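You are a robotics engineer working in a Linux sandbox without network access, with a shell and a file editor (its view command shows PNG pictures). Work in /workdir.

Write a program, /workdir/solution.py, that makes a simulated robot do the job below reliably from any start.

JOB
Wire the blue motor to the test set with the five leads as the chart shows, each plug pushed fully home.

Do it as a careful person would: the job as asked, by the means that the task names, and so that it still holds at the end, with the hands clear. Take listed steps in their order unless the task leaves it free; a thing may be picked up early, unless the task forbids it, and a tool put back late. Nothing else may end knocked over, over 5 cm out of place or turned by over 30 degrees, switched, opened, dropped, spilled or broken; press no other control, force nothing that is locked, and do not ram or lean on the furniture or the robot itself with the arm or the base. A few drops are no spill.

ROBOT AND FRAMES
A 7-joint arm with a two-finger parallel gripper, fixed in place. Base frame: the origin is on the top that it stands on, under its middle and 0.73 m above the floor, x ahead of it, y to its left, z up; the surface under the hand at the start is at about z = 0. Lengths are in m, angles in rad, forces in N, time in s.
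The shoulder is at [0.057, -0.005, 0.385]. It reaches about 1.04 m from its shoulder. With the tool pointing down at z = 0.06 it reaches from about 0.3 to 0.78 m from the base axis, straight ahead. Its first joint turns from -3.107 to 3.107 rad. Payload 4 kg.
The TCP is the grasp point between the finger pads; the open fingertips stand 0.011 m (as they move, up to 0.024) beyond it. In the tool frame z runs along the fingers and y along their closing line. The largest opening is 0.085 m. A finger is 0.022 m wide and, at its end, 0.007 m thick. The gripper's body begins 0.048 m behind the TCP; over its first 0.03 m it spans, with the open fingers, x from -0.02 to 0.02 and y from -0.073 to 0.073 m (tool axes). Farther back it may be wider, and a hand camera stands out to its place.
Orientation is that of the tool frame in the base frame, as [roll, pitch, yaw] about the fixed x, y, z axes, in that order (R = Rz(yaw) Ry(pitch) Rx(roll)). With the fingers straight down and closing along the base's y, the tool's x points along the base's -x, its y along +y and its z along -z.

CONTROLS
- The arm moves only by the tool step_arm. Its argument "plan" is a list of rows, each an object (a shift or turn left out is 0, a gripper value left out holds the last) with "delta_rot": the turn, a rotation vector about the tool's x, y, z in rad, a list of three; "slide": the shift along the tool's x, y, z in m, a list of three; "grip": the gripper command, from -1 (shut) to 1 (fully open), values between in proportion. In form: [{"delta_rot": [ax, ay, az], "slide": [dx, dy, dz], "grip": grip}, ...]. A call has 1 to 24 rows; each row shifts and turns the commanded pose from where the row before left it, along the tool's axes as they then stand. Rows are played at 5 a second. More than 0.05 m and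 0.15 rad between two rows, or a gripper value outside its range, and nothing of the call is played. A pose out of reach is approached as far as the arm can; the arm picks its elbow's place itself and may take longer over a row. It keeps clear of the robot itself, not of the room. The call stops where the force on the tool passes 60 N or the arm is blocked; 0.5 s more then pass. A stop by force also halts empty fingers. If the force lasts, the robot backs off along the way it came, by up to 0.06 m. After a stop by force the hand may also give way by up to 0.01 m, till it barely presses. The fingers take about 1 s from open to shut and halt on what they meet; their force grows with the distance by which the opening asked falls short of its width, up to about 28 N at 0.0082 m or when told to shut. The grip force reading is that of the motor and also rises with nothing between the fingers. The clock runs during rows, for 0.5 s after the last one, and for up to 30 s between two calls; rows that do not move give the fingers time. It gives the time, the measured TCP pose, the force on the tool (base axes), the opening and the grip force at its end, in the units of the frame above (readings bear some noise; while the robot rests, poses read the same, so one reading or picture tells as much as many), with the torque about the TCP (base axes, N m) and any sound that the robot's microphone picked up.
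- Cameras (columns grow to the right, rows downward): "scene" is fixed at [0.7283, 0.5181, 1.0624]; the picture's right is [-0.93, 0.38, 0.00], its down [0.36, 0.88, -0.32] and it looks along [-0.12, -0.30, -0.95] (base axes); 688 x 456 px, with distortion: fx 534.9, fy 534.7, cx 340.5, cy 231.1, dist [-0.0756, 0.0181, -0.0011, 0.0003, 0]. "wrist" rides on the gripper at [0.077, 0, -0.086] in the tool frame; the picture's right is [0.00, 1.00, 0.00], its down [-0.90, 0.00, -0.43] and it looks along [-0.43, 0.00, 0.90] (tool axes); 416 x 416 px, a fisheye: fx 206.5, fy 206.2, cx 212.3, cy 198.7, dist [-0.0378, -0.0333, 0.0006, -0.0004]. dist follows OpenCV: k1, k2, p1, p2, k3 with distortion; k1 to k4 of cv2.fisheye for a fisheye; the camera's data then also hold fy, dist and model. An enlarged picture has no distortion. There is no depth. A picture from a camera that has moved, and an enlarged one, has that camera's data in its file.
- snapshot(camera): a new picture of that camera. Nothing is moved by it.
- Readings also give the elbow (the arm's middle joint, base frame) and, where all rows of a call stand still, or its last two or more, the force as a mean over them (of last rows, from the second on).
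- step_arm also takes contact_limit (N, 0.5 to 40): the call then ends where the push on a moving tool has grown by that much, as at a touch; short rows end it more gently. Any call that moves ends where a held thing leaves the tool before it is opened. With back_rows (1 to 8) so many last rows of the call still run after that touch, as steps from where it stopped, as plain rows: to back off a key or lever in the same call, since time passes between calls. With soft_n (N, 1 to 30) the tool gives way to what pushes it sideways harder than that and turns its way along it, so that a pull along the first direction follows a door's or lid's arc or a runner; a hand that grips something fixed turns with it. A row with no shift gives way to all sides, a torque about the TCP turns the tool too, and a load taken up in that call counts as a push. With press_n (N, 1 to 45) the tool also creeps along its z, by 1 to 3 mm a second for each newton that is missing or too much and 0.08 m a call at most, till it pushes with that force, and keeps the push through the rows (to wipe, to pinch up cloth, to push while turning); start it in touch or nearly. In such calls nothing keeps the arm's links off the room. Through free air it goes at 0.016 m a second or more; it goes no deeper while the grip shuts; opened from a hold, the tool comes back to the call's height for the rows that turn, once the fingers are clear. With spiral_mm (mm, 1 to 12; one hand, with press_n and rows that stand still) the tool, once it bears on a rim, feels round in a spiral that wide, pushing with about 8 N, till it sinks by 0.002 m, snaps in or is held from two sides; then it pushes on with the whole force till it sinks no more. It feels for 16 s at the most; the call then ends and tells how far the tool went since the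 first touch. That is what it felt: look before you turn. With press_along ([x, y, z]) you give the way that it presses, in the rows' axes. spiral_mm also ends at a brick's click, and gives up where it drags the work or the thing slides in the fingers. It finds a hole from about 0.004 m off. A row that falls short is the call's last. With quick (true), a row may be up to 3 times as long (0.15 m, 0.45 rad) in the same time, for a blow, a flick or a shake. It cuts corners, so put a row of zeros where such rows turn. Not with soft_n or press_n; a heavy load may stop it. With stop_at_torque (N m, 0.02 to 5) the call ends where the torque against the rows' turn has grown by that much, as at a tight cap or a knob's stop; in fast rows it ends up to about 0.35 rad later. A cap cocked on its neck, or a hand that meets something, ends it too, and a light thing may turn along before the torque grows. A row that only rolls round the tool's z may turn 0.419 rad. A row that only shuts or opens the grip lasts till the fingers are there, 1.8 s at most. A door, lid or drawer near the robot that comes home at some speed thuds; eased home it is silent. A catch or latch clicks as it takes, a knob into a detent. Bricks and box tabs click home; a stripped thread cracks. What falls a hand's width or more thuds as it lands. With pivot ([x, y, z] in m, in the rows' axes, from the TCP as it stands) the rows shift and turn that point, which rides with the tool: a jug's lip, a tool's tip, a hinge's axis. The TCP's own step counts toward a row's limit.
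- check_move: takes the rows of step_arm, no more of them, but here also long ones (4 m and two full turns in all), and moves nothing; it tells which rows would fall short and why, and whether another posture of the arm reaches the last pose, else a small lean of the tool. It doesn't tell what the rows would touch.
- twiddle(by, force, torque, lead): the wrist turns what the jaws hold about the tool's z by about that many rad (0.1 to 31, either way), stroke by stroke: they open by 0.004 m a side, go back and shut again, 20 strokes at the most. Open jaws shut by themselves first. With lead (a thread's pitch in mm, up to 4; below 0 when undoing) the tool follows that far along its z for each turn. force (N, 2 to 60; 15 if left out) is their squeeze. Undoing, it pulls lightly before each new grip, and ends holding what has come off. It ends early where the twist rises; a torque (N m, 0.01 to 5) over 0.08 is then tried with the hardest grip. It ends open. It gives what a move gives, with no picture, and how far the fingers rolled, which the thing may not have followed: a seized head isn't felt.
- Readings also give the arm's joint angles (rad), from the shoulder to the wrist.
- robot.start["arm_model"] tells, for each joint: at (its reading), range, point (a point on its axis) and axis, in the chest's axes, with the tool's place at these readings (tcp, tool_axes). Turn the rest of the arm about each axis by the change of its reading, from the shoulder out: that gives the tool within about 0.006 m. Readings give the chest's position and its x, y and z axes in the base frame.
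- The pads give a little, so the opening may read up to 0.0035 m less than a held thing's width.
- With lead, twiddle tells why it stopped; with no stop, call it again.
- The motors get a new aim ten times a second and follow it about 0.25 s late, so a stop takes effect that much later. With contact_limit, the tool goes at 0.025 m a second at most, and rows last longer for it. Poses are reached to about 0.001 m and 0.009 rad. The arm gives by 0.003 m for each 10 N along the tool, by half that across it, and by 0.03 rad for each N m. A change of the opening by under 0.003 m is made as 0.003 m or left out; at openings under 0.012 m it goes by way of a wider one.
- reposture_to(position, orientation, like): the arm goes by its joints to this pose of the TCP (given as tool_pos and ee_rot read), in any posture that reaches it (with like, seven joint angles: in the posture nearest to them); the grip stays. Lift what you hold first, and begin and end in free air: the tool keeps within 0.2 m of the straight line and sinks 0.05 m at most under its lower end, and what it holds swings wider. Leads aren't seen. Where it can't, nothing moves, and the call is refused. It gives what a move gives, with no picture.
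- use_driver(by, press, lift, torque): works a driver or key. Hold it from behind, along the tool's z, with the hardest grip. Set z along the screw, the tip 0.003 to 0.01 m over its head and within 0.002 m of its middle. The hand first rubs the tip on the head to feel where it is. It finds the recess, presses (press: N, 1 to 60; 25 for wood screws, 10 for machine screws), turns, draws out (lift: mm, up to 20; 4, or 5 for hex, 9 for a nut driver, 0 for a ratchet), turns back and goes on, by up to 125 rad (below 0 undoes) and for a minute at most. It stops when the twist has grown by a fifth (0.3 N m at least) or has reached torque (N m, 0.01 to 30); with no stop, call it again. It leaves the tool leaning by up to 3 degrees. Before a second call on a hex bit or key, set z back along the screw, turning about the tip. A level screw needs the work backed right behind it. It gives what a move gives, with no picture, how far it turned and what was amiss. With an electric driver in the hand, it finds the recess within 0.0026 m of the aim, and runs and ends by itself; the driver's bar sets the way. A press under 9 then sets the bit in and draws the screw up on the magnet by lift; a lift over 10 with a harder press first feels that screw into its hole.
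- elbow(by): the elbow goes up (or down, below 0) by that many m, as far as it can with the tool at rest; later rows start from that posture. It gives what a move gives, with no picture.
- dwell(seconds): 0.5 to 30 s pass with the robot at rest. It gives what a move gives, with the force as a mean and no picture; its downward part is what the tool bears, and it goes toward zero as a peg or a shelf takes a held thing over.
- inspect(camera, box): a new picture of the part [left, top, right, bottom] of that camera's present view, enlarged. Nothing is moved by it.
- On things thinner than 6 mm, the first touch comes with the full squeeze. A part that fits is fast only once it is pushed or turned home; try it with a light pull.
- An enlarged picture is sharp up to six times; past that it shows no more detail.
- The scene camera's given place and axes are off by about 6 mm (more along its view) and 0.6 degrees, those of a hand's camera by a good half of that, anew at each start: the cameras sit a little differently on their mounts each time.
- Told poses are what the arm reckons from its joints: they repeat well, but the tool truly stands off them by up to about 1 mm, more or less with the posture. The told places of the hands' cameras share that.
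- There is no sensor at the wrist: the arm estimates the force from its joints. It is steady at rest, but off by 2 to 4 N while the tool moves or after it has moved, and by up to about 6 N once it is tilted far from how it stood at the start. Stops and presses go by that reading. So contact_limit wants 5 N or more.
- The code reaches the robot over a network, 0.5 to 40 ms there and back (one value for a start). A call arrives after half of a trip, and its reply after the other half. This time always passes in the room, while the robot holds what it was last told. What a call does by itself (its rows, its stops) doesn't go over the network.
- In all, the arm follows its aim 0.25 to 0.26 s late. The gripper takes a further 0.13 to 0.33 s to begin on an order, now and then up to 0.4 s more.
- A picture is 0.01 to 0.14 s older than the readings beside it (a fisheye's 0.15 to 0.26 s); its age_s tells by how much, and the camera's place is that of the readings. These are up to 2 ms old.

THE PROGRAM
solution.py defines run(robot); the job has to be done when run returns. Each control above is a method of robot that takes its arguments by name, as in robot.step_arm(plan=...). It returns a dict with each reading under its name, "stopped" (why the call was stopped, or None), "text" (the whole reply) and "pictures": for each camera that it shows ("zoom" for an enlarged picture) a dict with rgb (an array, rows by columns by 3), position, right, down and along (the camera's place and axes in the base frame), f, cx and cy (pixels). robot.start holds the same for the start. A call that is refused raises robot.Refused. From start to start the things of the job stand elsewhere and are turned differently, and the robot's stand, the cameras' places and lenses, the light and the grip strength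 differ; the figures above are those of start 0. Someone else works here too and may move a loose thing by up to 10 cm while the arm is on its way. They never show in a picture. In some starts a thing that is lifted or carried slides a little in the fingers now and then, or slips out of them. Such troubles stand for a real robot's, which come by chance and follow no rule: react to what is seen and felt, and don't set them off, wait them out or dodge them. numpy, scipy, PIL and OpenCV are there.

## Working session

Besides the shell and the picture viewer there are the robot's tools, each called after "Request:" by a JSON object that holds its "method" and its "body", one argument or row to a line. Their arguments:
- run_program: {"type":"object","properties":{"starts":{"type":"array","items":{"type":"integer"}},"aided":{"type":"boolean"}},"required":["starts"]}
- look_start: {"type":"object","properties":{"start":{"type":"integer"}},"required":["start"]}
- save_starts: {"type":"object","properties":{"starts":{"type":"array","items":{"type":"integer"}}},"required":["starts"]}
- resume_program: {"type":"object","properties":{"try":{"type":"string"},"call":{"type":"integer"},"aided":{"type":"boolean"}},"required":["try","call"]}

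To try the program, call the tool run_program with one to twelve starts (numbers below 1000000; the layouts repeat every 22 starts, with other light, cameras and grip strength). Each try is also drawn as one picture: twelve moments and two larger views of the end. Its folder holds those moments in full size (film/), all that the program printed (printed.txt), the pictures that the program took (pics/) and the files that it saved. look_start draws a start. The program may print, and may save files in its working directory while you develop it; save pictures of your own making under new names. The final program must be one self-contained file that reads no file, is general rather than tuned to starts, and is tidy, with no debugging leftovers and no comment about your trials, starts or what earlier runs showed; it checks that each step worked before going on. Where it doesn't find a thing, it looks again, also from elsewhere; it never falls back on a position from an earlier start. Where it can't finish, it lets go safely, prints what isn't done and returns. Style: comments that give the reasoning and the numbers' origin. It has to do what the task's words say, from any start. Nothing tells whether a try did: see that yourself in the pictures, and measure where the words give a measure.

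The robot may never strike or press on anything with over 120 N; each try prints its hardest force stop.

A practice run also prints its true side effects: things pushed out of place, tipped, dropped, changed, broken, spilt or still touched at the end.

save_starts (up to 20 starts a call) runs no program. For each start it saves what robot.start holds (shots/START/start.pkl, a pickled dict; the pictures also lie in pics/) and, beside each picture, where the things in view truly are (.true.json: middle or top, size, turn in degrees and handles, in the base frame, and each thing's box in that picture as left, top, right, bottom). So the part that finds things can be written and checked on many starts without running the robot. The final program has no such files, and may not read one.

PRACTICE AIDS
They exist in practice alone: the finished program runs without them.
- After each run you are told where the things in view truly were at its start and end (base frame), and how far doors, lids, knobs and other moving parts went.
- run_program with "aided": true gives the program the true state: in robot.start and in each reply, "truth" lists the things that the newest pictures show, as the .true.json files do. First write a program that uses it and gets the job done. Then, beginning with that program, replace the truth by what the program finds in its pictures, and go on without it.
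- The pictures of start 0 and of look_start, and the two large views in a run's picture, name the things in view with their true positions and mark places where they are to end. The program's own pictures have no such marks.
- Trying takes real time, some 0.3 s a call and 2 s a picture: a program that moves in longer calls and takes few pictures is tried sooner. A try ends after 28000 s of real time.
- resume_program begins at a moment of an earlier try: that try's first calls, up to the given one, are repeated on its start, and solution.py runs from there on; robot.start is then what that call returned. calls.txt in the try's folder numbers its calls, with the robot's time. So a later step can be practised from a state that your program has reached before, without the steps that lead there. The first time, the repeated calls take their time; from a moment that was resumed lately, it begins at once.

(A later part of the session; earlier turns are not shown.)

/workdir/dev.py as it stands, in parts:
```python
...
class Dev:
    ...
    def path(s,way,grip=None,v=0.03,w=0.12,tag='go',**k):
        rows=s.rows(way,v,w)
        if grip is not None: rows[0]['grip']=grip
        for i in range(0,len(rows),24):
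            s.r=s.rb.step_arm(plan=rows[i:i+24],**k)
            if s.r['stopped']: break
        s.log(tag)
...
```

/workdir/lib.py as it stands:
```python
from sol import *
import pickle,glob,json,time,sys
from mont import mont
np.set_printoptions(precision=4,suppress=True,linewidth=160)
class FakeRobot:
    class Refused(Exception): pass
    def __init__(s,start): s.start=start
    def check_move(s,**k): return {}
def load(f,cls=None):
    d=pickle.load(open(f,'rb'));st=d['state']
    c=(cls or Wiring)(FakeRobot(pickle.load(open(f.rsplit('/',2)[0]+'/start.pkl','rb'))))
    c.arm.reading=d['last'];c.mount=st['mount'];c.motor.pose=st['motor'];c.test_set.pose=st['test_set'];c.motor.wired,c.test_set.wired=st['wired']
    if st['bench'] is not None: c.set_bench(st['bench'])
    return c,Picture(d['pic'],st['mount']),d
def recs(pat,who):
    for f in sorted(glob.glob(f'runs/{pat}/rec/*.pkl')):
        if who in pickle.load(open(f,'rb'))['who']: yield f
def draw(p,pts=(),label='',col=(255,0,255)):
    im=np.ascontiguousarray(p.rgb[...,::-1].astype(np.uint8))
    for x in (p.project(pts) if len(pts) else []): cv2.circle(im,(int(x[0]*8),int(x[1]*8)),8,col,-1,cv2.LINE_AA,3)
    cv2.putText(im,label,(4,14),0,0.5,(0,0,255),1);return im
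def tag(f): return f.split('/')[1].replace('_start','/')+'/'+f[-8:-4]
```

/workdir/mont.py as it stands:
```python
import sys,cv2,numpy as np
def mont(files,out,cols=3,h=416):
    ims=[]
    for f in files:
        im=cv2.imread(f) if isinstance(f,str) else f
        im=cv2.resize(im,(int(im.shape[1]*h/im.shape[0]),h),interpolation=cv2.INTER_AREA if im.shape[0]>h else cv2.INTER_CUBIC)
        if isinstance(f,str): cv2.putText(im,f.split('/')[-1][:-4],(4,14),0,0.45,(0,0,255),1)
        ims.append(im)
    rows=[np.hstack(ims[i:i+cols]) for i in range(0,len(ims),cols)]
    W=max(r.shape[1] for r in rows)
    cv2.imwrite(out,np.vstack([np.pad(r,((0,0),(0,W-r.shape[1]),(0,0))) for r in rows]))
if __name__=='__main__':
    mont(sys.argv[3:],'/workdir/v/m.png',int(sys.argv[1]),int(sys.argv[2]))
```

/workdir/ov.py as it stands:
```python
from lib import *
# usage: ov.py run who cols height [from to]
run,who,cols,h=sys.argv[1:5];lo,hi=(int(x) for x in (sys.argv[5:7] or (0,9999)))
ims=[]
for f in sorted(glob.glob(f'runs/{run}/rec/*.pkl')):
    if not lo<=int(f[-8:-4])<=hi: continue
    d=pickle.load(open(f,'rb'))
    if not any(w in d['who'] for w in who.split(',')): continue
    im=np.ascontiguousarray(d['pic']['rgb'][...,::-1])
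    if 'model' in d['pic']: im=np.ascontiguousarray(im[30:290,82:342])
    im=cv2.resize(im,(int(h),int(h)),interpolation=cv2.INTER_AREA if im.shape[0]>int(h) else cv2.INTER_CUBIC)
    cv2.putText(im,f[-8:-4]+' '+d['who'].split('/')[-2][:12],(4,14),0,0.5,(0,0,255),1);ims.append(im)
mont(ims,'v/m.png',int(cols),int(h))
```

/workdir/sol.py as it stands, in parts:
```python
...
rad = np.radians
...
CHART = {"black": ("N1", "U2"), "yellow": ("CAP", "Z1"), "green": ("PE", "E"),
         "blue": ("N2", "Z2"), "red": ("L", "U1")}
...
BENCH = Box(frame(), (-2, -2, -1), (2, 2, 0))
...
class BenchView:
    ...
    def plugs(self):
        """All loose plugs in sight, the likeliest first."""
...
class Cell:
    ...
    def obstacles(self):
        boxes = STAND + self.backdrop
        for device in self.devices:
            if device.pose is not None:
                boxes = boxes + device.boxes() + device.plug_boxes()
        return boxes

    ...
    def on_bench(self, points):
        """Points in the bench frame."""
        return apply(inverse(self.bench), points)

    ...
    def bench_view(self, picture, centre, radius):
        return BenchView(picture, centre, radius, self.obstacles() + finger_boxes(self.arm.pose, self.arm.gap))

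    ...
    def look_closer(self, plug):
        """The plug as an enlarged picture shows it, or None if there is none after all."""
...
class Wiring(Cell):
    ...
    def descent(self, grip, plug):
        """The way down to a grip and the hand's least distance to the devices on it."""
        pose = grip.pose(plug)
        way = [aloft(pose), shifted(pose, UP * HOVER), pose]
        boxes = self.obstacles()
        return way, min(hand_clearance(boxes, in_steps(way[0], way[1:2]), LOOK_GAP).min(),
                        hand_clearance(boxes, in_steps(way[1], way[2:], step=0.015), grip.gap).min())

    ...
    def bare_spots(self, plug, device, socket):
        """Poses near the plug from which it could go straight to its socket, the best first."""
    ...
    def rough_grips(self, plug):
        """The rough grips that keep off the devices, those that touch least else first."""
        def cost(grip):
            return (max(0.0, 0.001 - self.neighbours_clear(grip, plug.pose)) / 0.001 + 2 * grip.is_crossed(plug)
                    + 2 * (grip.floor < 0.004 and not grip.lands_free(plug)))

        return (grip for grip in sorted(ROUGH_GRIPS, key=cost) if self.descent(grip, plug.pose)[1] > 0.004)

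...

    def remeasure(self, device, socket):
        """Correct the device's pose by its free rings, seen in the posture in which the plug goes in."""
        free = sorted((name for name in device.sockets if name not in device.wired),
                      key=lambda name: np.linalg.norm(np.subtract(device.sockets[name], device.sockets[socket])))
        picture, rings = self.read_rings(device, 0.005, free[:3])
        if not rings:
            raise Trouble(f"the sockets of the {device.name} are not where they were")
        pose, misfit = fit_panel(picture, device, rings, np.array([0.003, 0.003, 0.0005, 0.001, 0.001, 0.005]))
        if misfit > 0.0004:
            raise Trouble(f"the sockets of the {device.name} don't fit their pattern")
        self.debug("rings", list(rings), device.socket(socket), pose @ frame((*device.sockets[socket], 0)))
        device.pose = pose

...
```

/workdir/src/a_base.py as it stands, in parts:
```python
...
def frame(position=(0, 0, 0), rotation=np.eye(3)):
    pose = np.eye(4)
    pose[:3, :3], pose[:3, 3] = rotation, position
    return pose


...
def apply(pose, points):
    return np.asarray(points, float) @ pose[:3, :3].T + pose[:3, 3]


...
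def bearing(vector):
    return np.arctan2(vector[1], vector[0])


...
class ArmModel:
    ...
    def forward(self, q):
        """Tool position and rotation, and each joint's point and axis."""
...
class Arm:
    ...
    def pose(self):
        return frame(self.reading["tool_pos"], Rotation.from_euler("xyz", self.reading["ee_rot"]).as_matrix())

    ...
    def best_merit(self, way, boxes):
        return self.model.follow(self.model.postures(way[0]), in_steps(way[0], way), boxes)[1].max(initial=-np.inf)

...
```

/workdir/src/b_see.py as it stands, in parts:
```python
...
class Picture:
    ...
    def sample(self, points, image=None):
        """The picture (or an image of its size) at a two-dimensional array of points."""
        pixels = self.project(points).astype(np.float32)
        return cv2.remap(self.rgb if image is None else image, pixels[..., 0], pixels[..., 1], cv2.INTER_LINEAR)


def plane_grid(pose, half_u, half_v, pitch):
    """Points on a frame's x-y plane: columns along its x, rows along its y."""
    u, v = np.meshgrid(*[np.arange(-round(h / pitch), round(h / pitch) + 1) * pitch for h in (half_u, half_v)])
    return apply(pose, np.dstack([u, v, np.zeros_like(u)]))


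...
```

```bash
cd /workdir && for s in 28 24 25; do echo == $s; grep -B2 -A1 -m1 'was blocked' runs/015_start$s/log.txt | grep -v DBG | cut -c1-260; done; echo; for a in "22 9[0-9]" "23 17[0-9]" "27 19[0-9]"; do set -- $a; grep -E "^$2 " runs/015_start$1/log.txt | sed 's/ q \[[^]]*\]//' | grep -v pic | cut -c1-170; echo; done
```

```text
== 28
29 pic zoom f 631.5 work/survey/read_rings/enlarge
30 step t 42.0 p [0.3181, 0.1262, 0.276] F [0.4, -1.6, -1.7] gap 0.0853 q [-0.0, 0.2, -1.0, 2.3, 0.7, 0.9, -2.1] /go_to/rise/attempt/<genexpr>/play 
32 step t 45.6 p [0.3526, 0.0505, 0.2783] F [1.0, 1.3, -1.0] gap 0.0853 q [-1.2, 0.8, -1.8, 2.3, 0.9, 0.9, -0.1] travel/move/attempt/<genexpr>/play ['the upper arm leant on something, up to 96 N', 'hardest press of base, trunk or arm so far: 94 N', 'stops so f
== 24
444 step t 705.5 p [0.7565, 0.3216, 0.0242] F [1.0, -2.6, 4.8] gap 0.0128 q [0.8, 1.3, 0.4, 1.3, -1.3, -0.2, 0.5] work/wire/pick_up/open_to/play 
445 step t 710.9 p [0.6933, 0.2823, 0.1738] F [1.4, 0.9, -3.6] gap 0.0128 q [-0.3, 1.3, -1.1, 1.1, -2.7, -0.8, 1.1] /carry/move/attempt/<genexpr>/play 
446 step t 712.4 p [0.678, 0.2217, 0.1805] F [1.6, 4.5, 5.0] gap 0.0128 q [-0.4, 1.3, -1.2, 1.2, -2.6, -0.9, 1.2] /carry/move/attempt/<genexpr>/play ['the upper arm leant on something, up to 65 N', 'hardest press of base, trunk or arm so far: 64 N', 'stops so 
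== 25
330 pic wrist f 206.5 work/wire/find_plug/overlook/snapshot
331 pic zoom f 1158.1 work/wire/find_plug/look_closer/enlarge
332 repo t 582.3 p [0.4926, 0.4135, 0.3303] F [-0.8, -0.2, -1.3] gap 0.0 q [-0.4, 1.1, -1.3, 2.1, 0.0, -0.4, 0.7] ork/wire/approach/travel/reposture ['the upper arm leant on something, up to 63 N', 'hardest press of base, trunk or arm so far: 60 N', 'stops so 

90 dwel t 147.3 p [0.3654, 0.0679, 0.2434] F [-4.2, 0.3, -0.1] gap 0.0129 work/wire/rest 
93 step t 148.6 p [0.3661, 0.0683, 0.1881] F [-3.4, 0.1, 0.7] gap 0.0129 tle_at/move/attempt/<genexpr>/play 
94 step t 150.3 p [0.3668, 0.0684, 0.1777] F [-2.8, 1.3, 4.5] gap 0.0129 /wire/enter/attempt/<genexpr>/play 
95 step t 152.1 p [0.3663, 0.0674, 0.1734] F [-3.4, 1.5, 0.8] gap 0.0129 e/push_home/attempt/<genexpr>/play ['the upper arm leant on something, up to 98 N', 'hardest pres
96 step t 153.0 p [0.3664, 0.0675, 0.1735] F [-3.3, -0.5, 1.4] gap 0.02 work/wire/open_to/play ['the upper arm leant on something, up to 55 N', 'hardest press of base, tr
97 step t 153.7 p [0.3668, 0.0683, 0.1739] F [-3.2, -0.7, 0.9] gap 0.02 k/wire/move/attempt/<genexpr>/play ['the upper arm leant on something, up to 18 N', 'hardest press
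98 step t 155.0 p [0.3659, 0.0682, 0.1741] F [-3.0, -0.6, 0.1] gap 0.0129 work/wire/open_to/play ['the upper arm leant on something, up to 25 N', 'hardest press of base, 
99 step t 156.8 p [0.3661, 0.0677, 0.1723] F [-3.4, 3.0, 0.5] gap 0.0129 e/push_home/attempt/<genexpr>/play ['the upper arm leant on something, up to 95 N', 'hardest pres

170 dwel t 243.7 p [0.4187, -0.0804, 0.2441] F [1.1, -1.7, 0.7] gap 0.0129 work/wire/rest 
173 step t 245.0 p [0.4208, -0.0829, 0.1889] F [2.1, -2.3, 2.0] gap 0.0129 tle_at/move/attempt/<genexpr>/play 
174 step t 245.8 p [0.4198, -0.0825, 0.1899] F [2.3, -2.5, 0.9] gap 0.0129 tle_at/move/attempt/<genexpr>/play 
175 step t 246.5 p [0.4209, -0.0813, 0.1891] F [0.5, -2.3, 0.6] gap 0.0129 tle_at/move/attempt/<genexpr>/play 
176 step t 247.2 p [0.4202, -0.0828, 0.189] F [-0.2, -1.1, 1.5] gap 0.0129 tle_at/move/attempt/<genexpr>/play 
177 step t 248.9 p [0.4201, -0.0823, 0.1775] F [1.8, 0.9, 4.1] gap 0.0129 /wire/enter/attempt/<genexpr>/play 
178 step t 251.7 p [0.421, -0.0815, 0.1719] F [1.2, -0.6, 4.4] gap 0.0129 e/push_home/attempt/<genexpr>/play ['stopped in row 11: the force on the tool changed by as much
179 step t 253.2 p [0.4212, -0.0817, 0.1717] F [0.6, -3.3, 0.8] gap 0.0196 work/wire/open_to/play 

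190 step t 311.9 p [0.553, -0.2386, 0.1192] F [1.1, 1.8, 0.1] gap 0.0128 tle_at/move/attempt/<genexpr>/play 
191 step t 314.1 p [0.5523, -0.2386, 0.1111] F [-0.7, -0.2, 4.5] gap 0.0128 /wire/enter/attempt/<genexpr>/play ['stopped in row 7: the force on the tool changed by as muc
192 step t 317.6 p [0.5532, -0.2382, 0.102] F [3.0, 0.1, 4.0] gap 0.0128 e/push_home/attempt/<genexpr>/play ['stopped in row 15: the force on the tool changed by as much 
193 step t 318.6 p [0.5516, -0.2381, 0.1003] F [-1.0, -0.3, 2.1] gap 0.0195 work/wire/open_to/play 
194 step t 319.4 p [0.5523, -0.239, 0.1044] F [-1.9, 0.6, 2.0] gap 0.0195 k/wire/move/attempt/<genexpr>/play 
195 step t 320.7 p [0.5526, -0.239, 0.1046] F [-0.6, 0.1, 2.6] gap 0.0128 work/wire/open_to/play 
196 step t 323.3 p [0.5529, -0.2382, 0.1016] F [1.1, 2.1, 0.5] gap 0.0128 e/push_home/attempt/<genexpr>/play ['stopped in row 11: the force on the tool changed by as much
197 step t 328.6 p [0.7339, -0.1873, 0.109] F [-0.5, -0.5, 1.2] gap 0.0128 ork/recover/attempt/<genexpr>/play 
198 step t 330.7 p [0.802, -0.1953, 0.0523] F [-2.2, -0.4, 0.2] gap 0.0128 ork/recover/attempt/<genexpr>/play 
199 step t 332.4 p [0.8034, -0.1964, 0.0246] F [-1.7, -0.9, 1.0] gap 0.0128 er/put_down/attempt/<genexpr>/play 
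```

```bash
cd /workdir && cat > t.py <<'EOF'
from lib import *
import re
for run in sorted(glob.glob('runs/015*')):
    fs=sorted(glob.glob(run+'/rec/*.pkl'))
    c0,_,_=load(fs[0]);c,p,d=load(fs[-1])
    s=lambda c:(round(np.degrees(bearing(c.bench[:3,0])),1),round(float(c.on_bench([0,0,0])[1]),3),round(float(c.on_bench(c.test_set.pose[:3,3])[1]),3))
    print(run[9:],s(c0),s(c),[(np.round(c.on_bench(c.arm.model.forward(np.array([eval(re.search(r'q (\[.*?\])',l)[1])]))[2][0,3]),2).tolist(),l.split()[0]) for l in open(run+'/log.txt') if 'leant' in l][:3])
EOF
python3 t.py; python3 ov.py 015_start22 measure_edge 1 416; cp v/m.png v/a.png; python3 mont.py 2 456 runs/015_start28/film/11*.png runs/015_start25/film/11*.png
```

```text
start22 (np.float64(0.6), -0.347, -0.288) (np.float64(0.6), -0.347, -0.286) [([-0.47, -0.64, 0.65], '95'), ([-0.47, -0.64, 0.65], '96'), ([-0.47, -0.64, 0.65], '97')]
start23 (np.float64(-44.8), -0.509, -0.282) (np.float64(-44.8), -0.513, -0.287) []Traceback (most recent call last):
  File "/workdir/t.py", line 7, in <module>
    print(run[9:],s(c0),s(c),[(np.round(c.on_bench(c.arm.model.forward(np.array([eval(re.search(r'q (\[.*?\])',l)[1])]))[2][0,3]),2).tolist(),l.split()[0]) for l in open(run+'/log.txt') if 'leant' in l][:3])
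                  ~^^^^
  File "/workdir/t.py", line 6, in <lambda>
    s=lambda c:(round(np.degrees(bearing(c.bench[:3,0])),1),round(float(c.on_bench([0,0,0])[1]),3),round(float(c.on_bench(c.test_set.pose[:3,3])[1]),3))
                                         ~~~~~~~^^^^^^
TypeError: 'NoneType' object is not subscriptable
```

View /workdir/v/m.png

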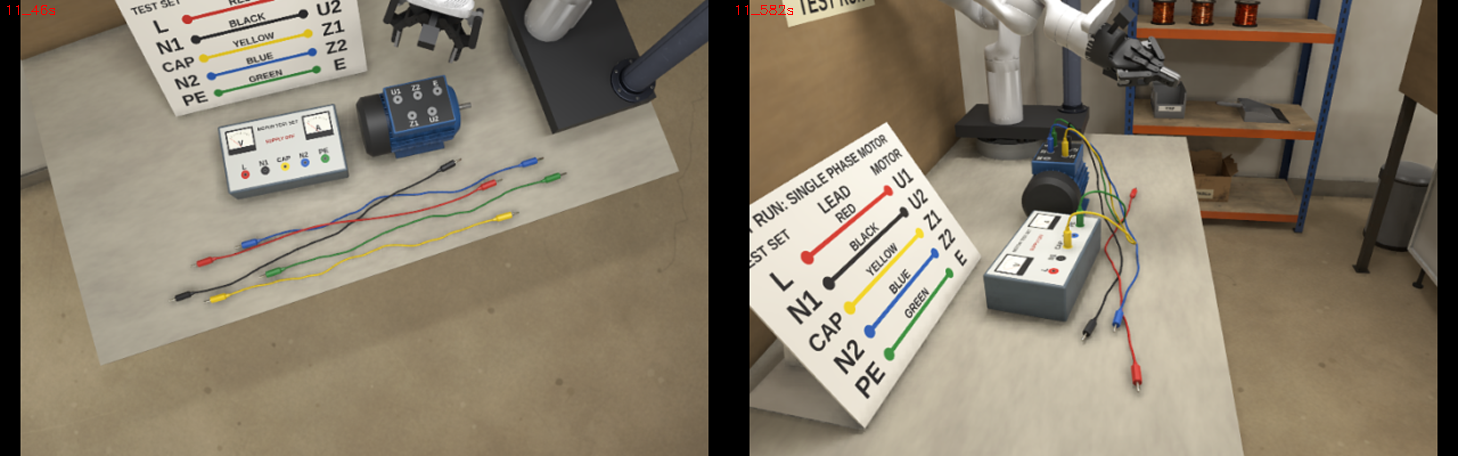

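```bash
cd /workdir && cat > t.py <<'EOF'
from lib import *
import re
for run in sorted(glob.glob('runs/015*')):
    fs=sorted(glob.glob(run+'/rec/*.pkl'))
    c,p,d=load(fs[-1])
    s=lambda c:(round(float(np.degrees(bearing(c.bench[:3,0]))),1),round(float(c.on_bench([0,0,0])[1]),3),round(float(c.on_bench(c.test_set.pose[:3,3])[1]),3))
    print(run[9:],s(c),[(np.round(c.on_bench(c.arm.model.forward(np.array([eval(re.search(r'q (\[.*?\])',l)[1])]))[2][0,3]),2).tolist(),l.split()[0]) for l in open(run+'/log.txt') if 'leant' in l][:3])
EOF
python3 t.py; grep -E '^(31|32) ' runs/015_start28/log.txt | cut -c1-200;  grep -E '^3(2[0-9]|3[0-2]) ' runs/015_start25/log.txt | grep -v pic| cut -c1-200
```

```text
start22 (0.6, -0.347, -0.286) [([-0.47, -0.64, 0.65], '95'), ([-0.47, -0.64, 0.65], '96'), ([-0.47, -0.64, 0.65], '97')]
start23 (-44.8, -0.513, -0.287) []
start24 (0.1, -0.466, -0.297) [([-0.17, -0.63, 0.5], '446'), ([-0.17, -0.63, 0.5], '447'), ([-0.15, -0.43, 0.54], '448')]
start25 (0.4, -0.511, -0.298) [([-0.34, -0.66, 0.68], '80'), ([-0.33, -0.64, 0.68], '81'), ([-0.27, -0.67, 0.58], '332')]
start26 (0.2, -0.464, -0.295) []
start27 (-44.8, -0.515, -0.315) []
start28 (0.1, -0.366, -0.298) [([-0.48, -0.65, 0.68], '32')]
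start30 (-0.0, -0.367, -0.321) []
start31 (-0.2, -0.416, -0.278) []
start33 (-0.1, -0.418, -0.316) []
start34 (0.1, -0.466, -0.293) []
start36 (-0.1, -0.417, -0.286) []
32 step t 45.6 p [0.3526, 0.0505, 0.2783] F [1.0, 1.3, -1.0] gap 0.0853 q [-1.2, 0.8, -1.8, 2.3, 0.9, 0.9, -0.1] travel/move/attempt/<genexpr>/play ['the upper arm leant on something, up to 96 N', 'ha
320 step t 552.7 p [0.291, 0.3095, 0.046] F [1.1, 1.6, -0.7] gap 0.0179 q [1.1, 1.2, -0.5, 2.3, -1.2, -1.2, -0.1] tle_at/move/attempt/<genexpr>/play ['hardest press of base, trunk or arm so far: 51 N'
321 step t 553.5 p [0.2901, 0.309, 0.0457] F [0.8, 1.1, -1.2] gap 0.0179 q [1.1, 1.2, -0.5, 2.3, -1.2, -1.2, -0.1] tle_at/move/attempt/<genexpr>/play ['hardest press of base, trunk or arm so far: 51 N
324 step t 557.7 p [0.2948, 0.3452, 0.0406] F [1.8, -0.7, 0.3] gap 0.0 q [1.1, 1.2, -0.5, 2.1, -1.3, -1.1, 0.0] /carry/move/attempt/<genexpr>/play ['hardest press of base, trunk or arm so far: 51 N', 
325 step t 559.6 p [0.2939, 0.3449, 0.2752] F [0.3, -0.3, -1.4] gap 0.0 q [0.9, 0.5, -0.7, 2.1, -1.9, -1.1, 0.7] ecover/rise/attempt/<genexpr>/play ['hardest press of base, trunk or arm so far: 51 N']
326 repo t 566.3 p [0.3203, 0.384, 0.2818] F [0.1, -1.7, -0.1] gap 0.0 q [0.3, 0.8, -1.0, 1.5, -2.6, -1.3, -1.4] k/look_down/go_to/travel/reposture ['hardest press of base, trunk or arm so far: 51 N']
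328 step t 567.1 p [0.3202, 0.3833, 0.2813] F [0.4, -1.4, 0.1] gap 0.0 q [0.3, 0.8, -1.0, 1.5, -2.7, -1.3, -1.4] /go_to/move/attempt/<genexpr>/play ['hardest press of base, trunk or arm so far: 51 N']
329 dwel t 568.1 p [0.3204, 0.3833, 0.2813] F [0.3, -1.3, 0.1] gap 0.0 q [0.3, 0.8, -1.0, 1.5, -2.7, -1.3, -1.4] plug/overlook/look_down/go_to/rest ['hardest press of base, trunk or arm so far: 51 N']
332 repo t 582.3 p [0.4926, 0.4135, 0.3303] F [-0.8, -0.2, -1.3] gap 0.0 q [-0.4, 1.1, -1.3, 2.1, 0.0, -0.4, 0.7] ork/wire/approach/travel/reposture ['the upper arm leant on something, up to 63 N', 'h
```

```bash
cd /workdir && cat > t.py <<'EOF'
from lib import *
import re
ims=[]
for run in sorted(glob.glob('runs/015*')):
    L=open(run+'/log.txt').read().split('\n');grip=None;r=''
    for i,l in enumerate(L):
        if l.startswith('DBG ====='): who=l[10:]
        if 'pick_up/attempt' in l and 'step' in l: z0=re.search(r'p \[(.*?)\]',l)[1].split(',')[2]
        if l.startswith('DBG over'): over=l[9:]
        if 'push_home' in l and 'step' in l:
            z=float(re.search(r'p \[(.*?)\]',l)[1].split(',')[2]);z-=.138 if 'motor' in who else .07
            r+=f" {who[:3]}{who.split()[1][0]}:{float(z0)*1000:.0f}/{z*1000:.1f}{'S' if 'snap' in l else '-'}{'w' if 'leant' in l else ''}"
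    print(run[9:],r)
EOF
python3 t.py; python3 - <<'EOF'
import sys;sys.path.insert(0,'/workdir')
from lib import *
ims=[]
for run,ns in (('23',(171,172,251,252,310,311)),('27',(186,187,325,326,361,362))):
    for f in sorted(glob.glob(f'runs/015_start{run}/rec/*.pkl')):
        d=pickle.load(open(f,'rb'))
        if min(abs(int(f[-8:-4])-n) for n in ns)<4 and('remeasure' in d['who'] or 'held' in d['who']):
            im=np.ascontiguousarray(d['pic']['rgb'][...,::-1]);cv2.putText(im,tag(f),(4,14),0,.5,(0,0,255));ims.append(im)
mont(ims,'v/m.png',6,250)
EOF
```

```text
start22  blam:25/35.4-w blam:25/34.3-w blat:24/38.4- blat:24/30.4S yelm:25/34.9- yelm:25/30.9S yelt:24/29.7S grem:24/38.7- grem:24/31.1S gret:24/30.3S blum:25/31.1S blut:24/30.8S redm:25/30.5S redt:25/31.6S
start23  blam:24/31.0S blat:24/29.7S yelm:24/33.9- yelm:24/29.6- yelm:24/32.8- yelm:24/31.1- yelt:25/33.1- yelt:25/34.8- yelt:24/31.3- yelt:24/31.3- yelt:24/29.8- yelt:24/27.9- grem:24/30.8S gret:25/33.1S blum:25/31.5S blut:24/30.6S redm:24/31.2S redt:25/30.6S
start24  blam:25/31.9S blat:24/31.1S yelm:24/30.6S yelt:25/30.2S grem:24/30.8S gret:24/31.3S blum:24/31.0S blut:24/30.9S redm:24/31.1S redt:25/31.4S
start25  blam:24/32.2Sw yelm:24/31.0S yelt:24/29.7S grem:24/31.3S gret:24/30.1S blum:24/30.0S
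start26  blam:24/25.4S blat:24/25.0S yelm:24/25.4S yelt:24/29.7S grem:24/25.4S gret:24/25.7S blum:24/27.1- blum:24/30.0- blum:24/25.4- blum:24/25.2S redm:24/25.4S
start27  blam:24/29.2S blat:24/29.1S yelm:24/25.3S yelt:24/32.0- yelt:24/31.6- yelt:24/27.1S grem:24/25.3S gret:24/25.6S blum:24/33.2- blum:24/29.8- blum:24/26.3- blum:24/25.0- blut:24/26.5S redm:24/30.2S redt:24/27.0S
start28 
start30  blam:24/31.2S yelm:24/31.0S blum:24/33.9- blum:24/31.5- blum:24/29.4S blut:24/31.1S redm:24/30.1S redt:24/31.7S
start31  blam:24/30.8S yelm:24/30.9S yelt:24/31.9S grem:24/30.7S gret:24/30.6S blum:24/34.2- blum:24/33.0- blum:24/34.3- blum:24/32.3- blum:24/30.4S blut:24/29.6S redm:24/30.5S
start33  blam:24/25.4S blat:24/29.3S yelm:24/30.5S yelt:24/29.2S grem:24/31.2S gret:24/30.7S blum:24/31.4S blut:24/30.0S redm:24/30.7S redt:24/29.6S
start34  blam:24/30.5S yelm:24/29.7S yelt:24/29.3S grem:24/30.7S gret:24/30.2S blum:24/30.7S redm:24/31.0S redt:24/29.0S
start36  blam:24/25.2- blam:24/25.3- blat:24/25.2S yelm:25/30.6S yelt:24/33.9- yelt:24/33.3- yelt:24/41.3- yelt:24/28.9- grem:24/30.6S gret:24/29.1S blum:24/30.6S blut:24/28.6S redm:24/28.4- redm:24/28.9- redm:24/26.4- redm:24/31.4-
```

View /workdir/v/m.png

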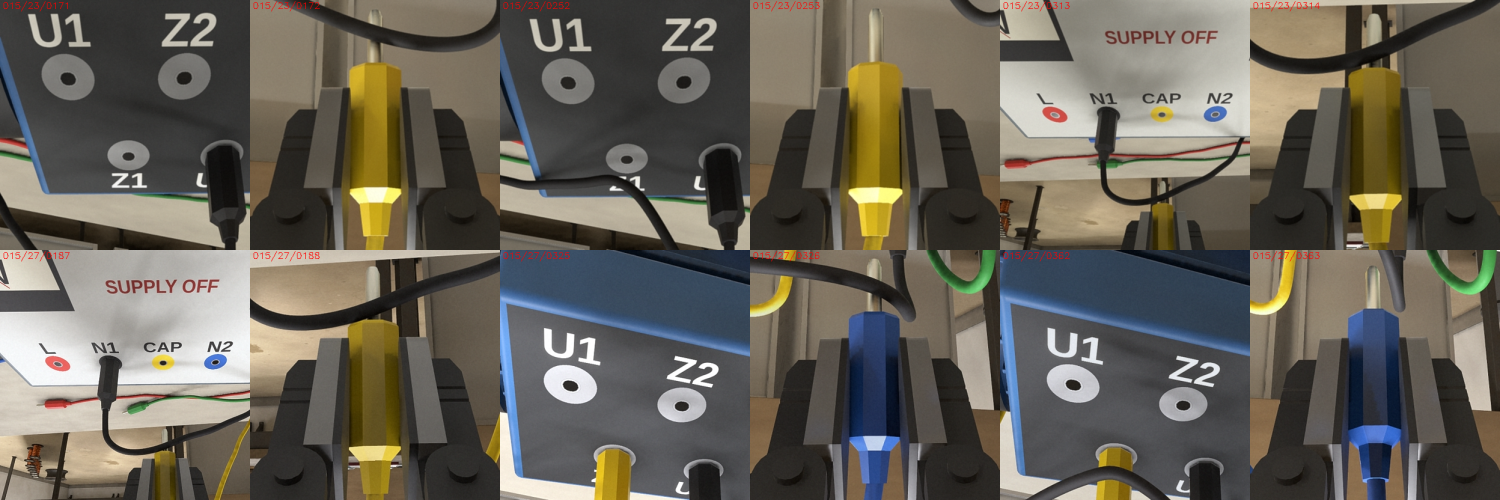

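```bash
cd /workdir && cat > rp.py <<'EOF'
# replay find_plug from records: rp(run, call number of the ===== line)
from lib import *
def rp(run,n,colour,cls=None):
    fs=[f for f in sorted(glob.glob(f'runs/{run}/rec/*.pkl')) if int(f[-8:-4])>n]
    ov=None
    for f in fs:
        who=pickle.load(open(f,'rb'))['who']
        if 'overlook' in who: ov=f
        elif 'find_plug/look_closer' in who: cl=f;break
    c,p,d=load(ov,cls);eye=p.pose[:3,3]
    ray=p.pose[:3,:3]@[0,-np.sin(rad(15)),np.cos(rad(15))];centre=eye-ray*eye[2]/ray[2]
    c.overview=c.bench_view(p,centre,.36);c.loose=c.overview.plugs()
    c2,p2,_=load(cl,cls);c.arm.reading=c2.arm.reading;c.enlarge=lambda pts:p2
    mid=p2.pose[:3,3]-p2.pose[:3,2]*p2.pose[2,3]/p2.pose[2,2]
    plug=min((x for x in c.loose if x.colour==colour),key=lambda x:np.linalg.norm(x.middle-mid))
    c.loose.remove(plug)
    return c,c.look_closer(plug)
def top(c,plug,marks=()):
    mid=c.on_bench(plug.middle);g=plane_grid(c.bench@frame((mid[0],-.16,.004)),.22,.18,.001)[::-1]
    im=np.ascontiguousarray(c.overview.picture.sample(g)[...,::-1].astype(np.uint8))
    px=lambda p:(int((c.on_bench(p)[0]-mid[0]+.22)*1000),int((.02-c.on_bench(p)[1])*1000))
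    for m in [plug.pose]+list(marks): cv2.arrowedLine(im,px(apply(m,(0,0,-.04))),px(apply(m,(0,0,.016))),(255,0,255) if m is plug.pose else (255,255,0),1)
    return im
EOF
cat > t.py <<'EOF'
from rp import *
ims=[]
for run,n,col,dv in (('25',84,'black',1),('25',277,'blue',1),('26',369,'blue',1),('26',423,'red',1),('30',102,'black',1),('30',155,'yellow',1),('30',180,'green',0),('31',102,'black',1),('31',561,'red',1),('34',111,'black',1),('34',352,'blue',1),('27',374,'blue',0)):
    c,plug=rp('015_start'+run,n,col);dev=c.devices[dv];sock=CHART[col][1-dv]
    spots=list(itertools.islice(c.bare_spots(plug,dev,sock),3));G=list(c.rough_grips(plug));B=c.obstacles()+[BENCH]
    ok=[i for i,g in enumerate(G) if c.arm.best_merit(c.descent(g,plug.pose)[0],B)>0]
    print(run,col,np.round(c.on_bench(plug.middle)[:2],2),'r',round(np.hypot(*plug.middle[:2]),2),'spots',[np.round(c.on_bench(s[:3,3])[:2],2).tolist() for s in spots],'grips',len(G),'reachable',ok[:8],flush=True)
    ims.append(top(c,plug,spots))
mont(ims,'v/m.png',4,300)
EOF
python3 t.py
```

```text
25 black [ 0.15 -0.21] r 0.87 spots [[0.15, -0.11], [0.18, -0.1], [0.12, -0.11]] grips 12 reachable []
25 blue [ 0.12 -0.17] r 0.86 spots [[0.14, -0.12], [0.11, -0.13], [0.17, -0.11]] grips 39 reachable [12, 13, 14, 19, 22, 34, 35]
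26 blue [ 0.1  -0.16] r 0.81 spots [[0.11, -0.14], [0.14, -0.14], [0.09, -0.12]] grips 31 reachable [16, 17, 22]
26 red [ 0.15 -0.19] r 0.85 spots [[0.17, -0.15], [0.15, -0.13], [0.17, -0.19]] grips 22 reachable []
30 black [ 0.14 -0.2 ] r 0.81 spots [[0.09, -0.12], [0.06, -0.13], [0.09, -0.19]] grips 21 reachable []
30 yellow [ 0.16 -0.06] r 0.87 spots [[0.22, -0.15], [0.09, -0.13], [0.23, -0.18]] grips 50 reachable [12, 13, 14, 20, 24, 30, 32, 42]
30 green [-0.54 -0.13] r 0.26 spots [[-0.54, -0.09], [-0.49, -0.16], [-0.52, -0.07]] grips 0 reachable []Traceback (most recent call last):
  File "/workdir/t.py", line 5, in <module>
    spots=list(itertools.islice(c.bare_spots(plug,dev,sock),3));G=list(c.rough_grips(plug));B=c.obstacles()+[BENCH]
  File "/workdir/sol.py", line 1213, in bare_spots
    fronts = apply(flat_frame(*plug.pose[:3, 3], way_out), trials * (1, 1, 0))
                               ^^^^^^^^^
AttributeError: 'NoneType' object has no attribute 'pose'
```

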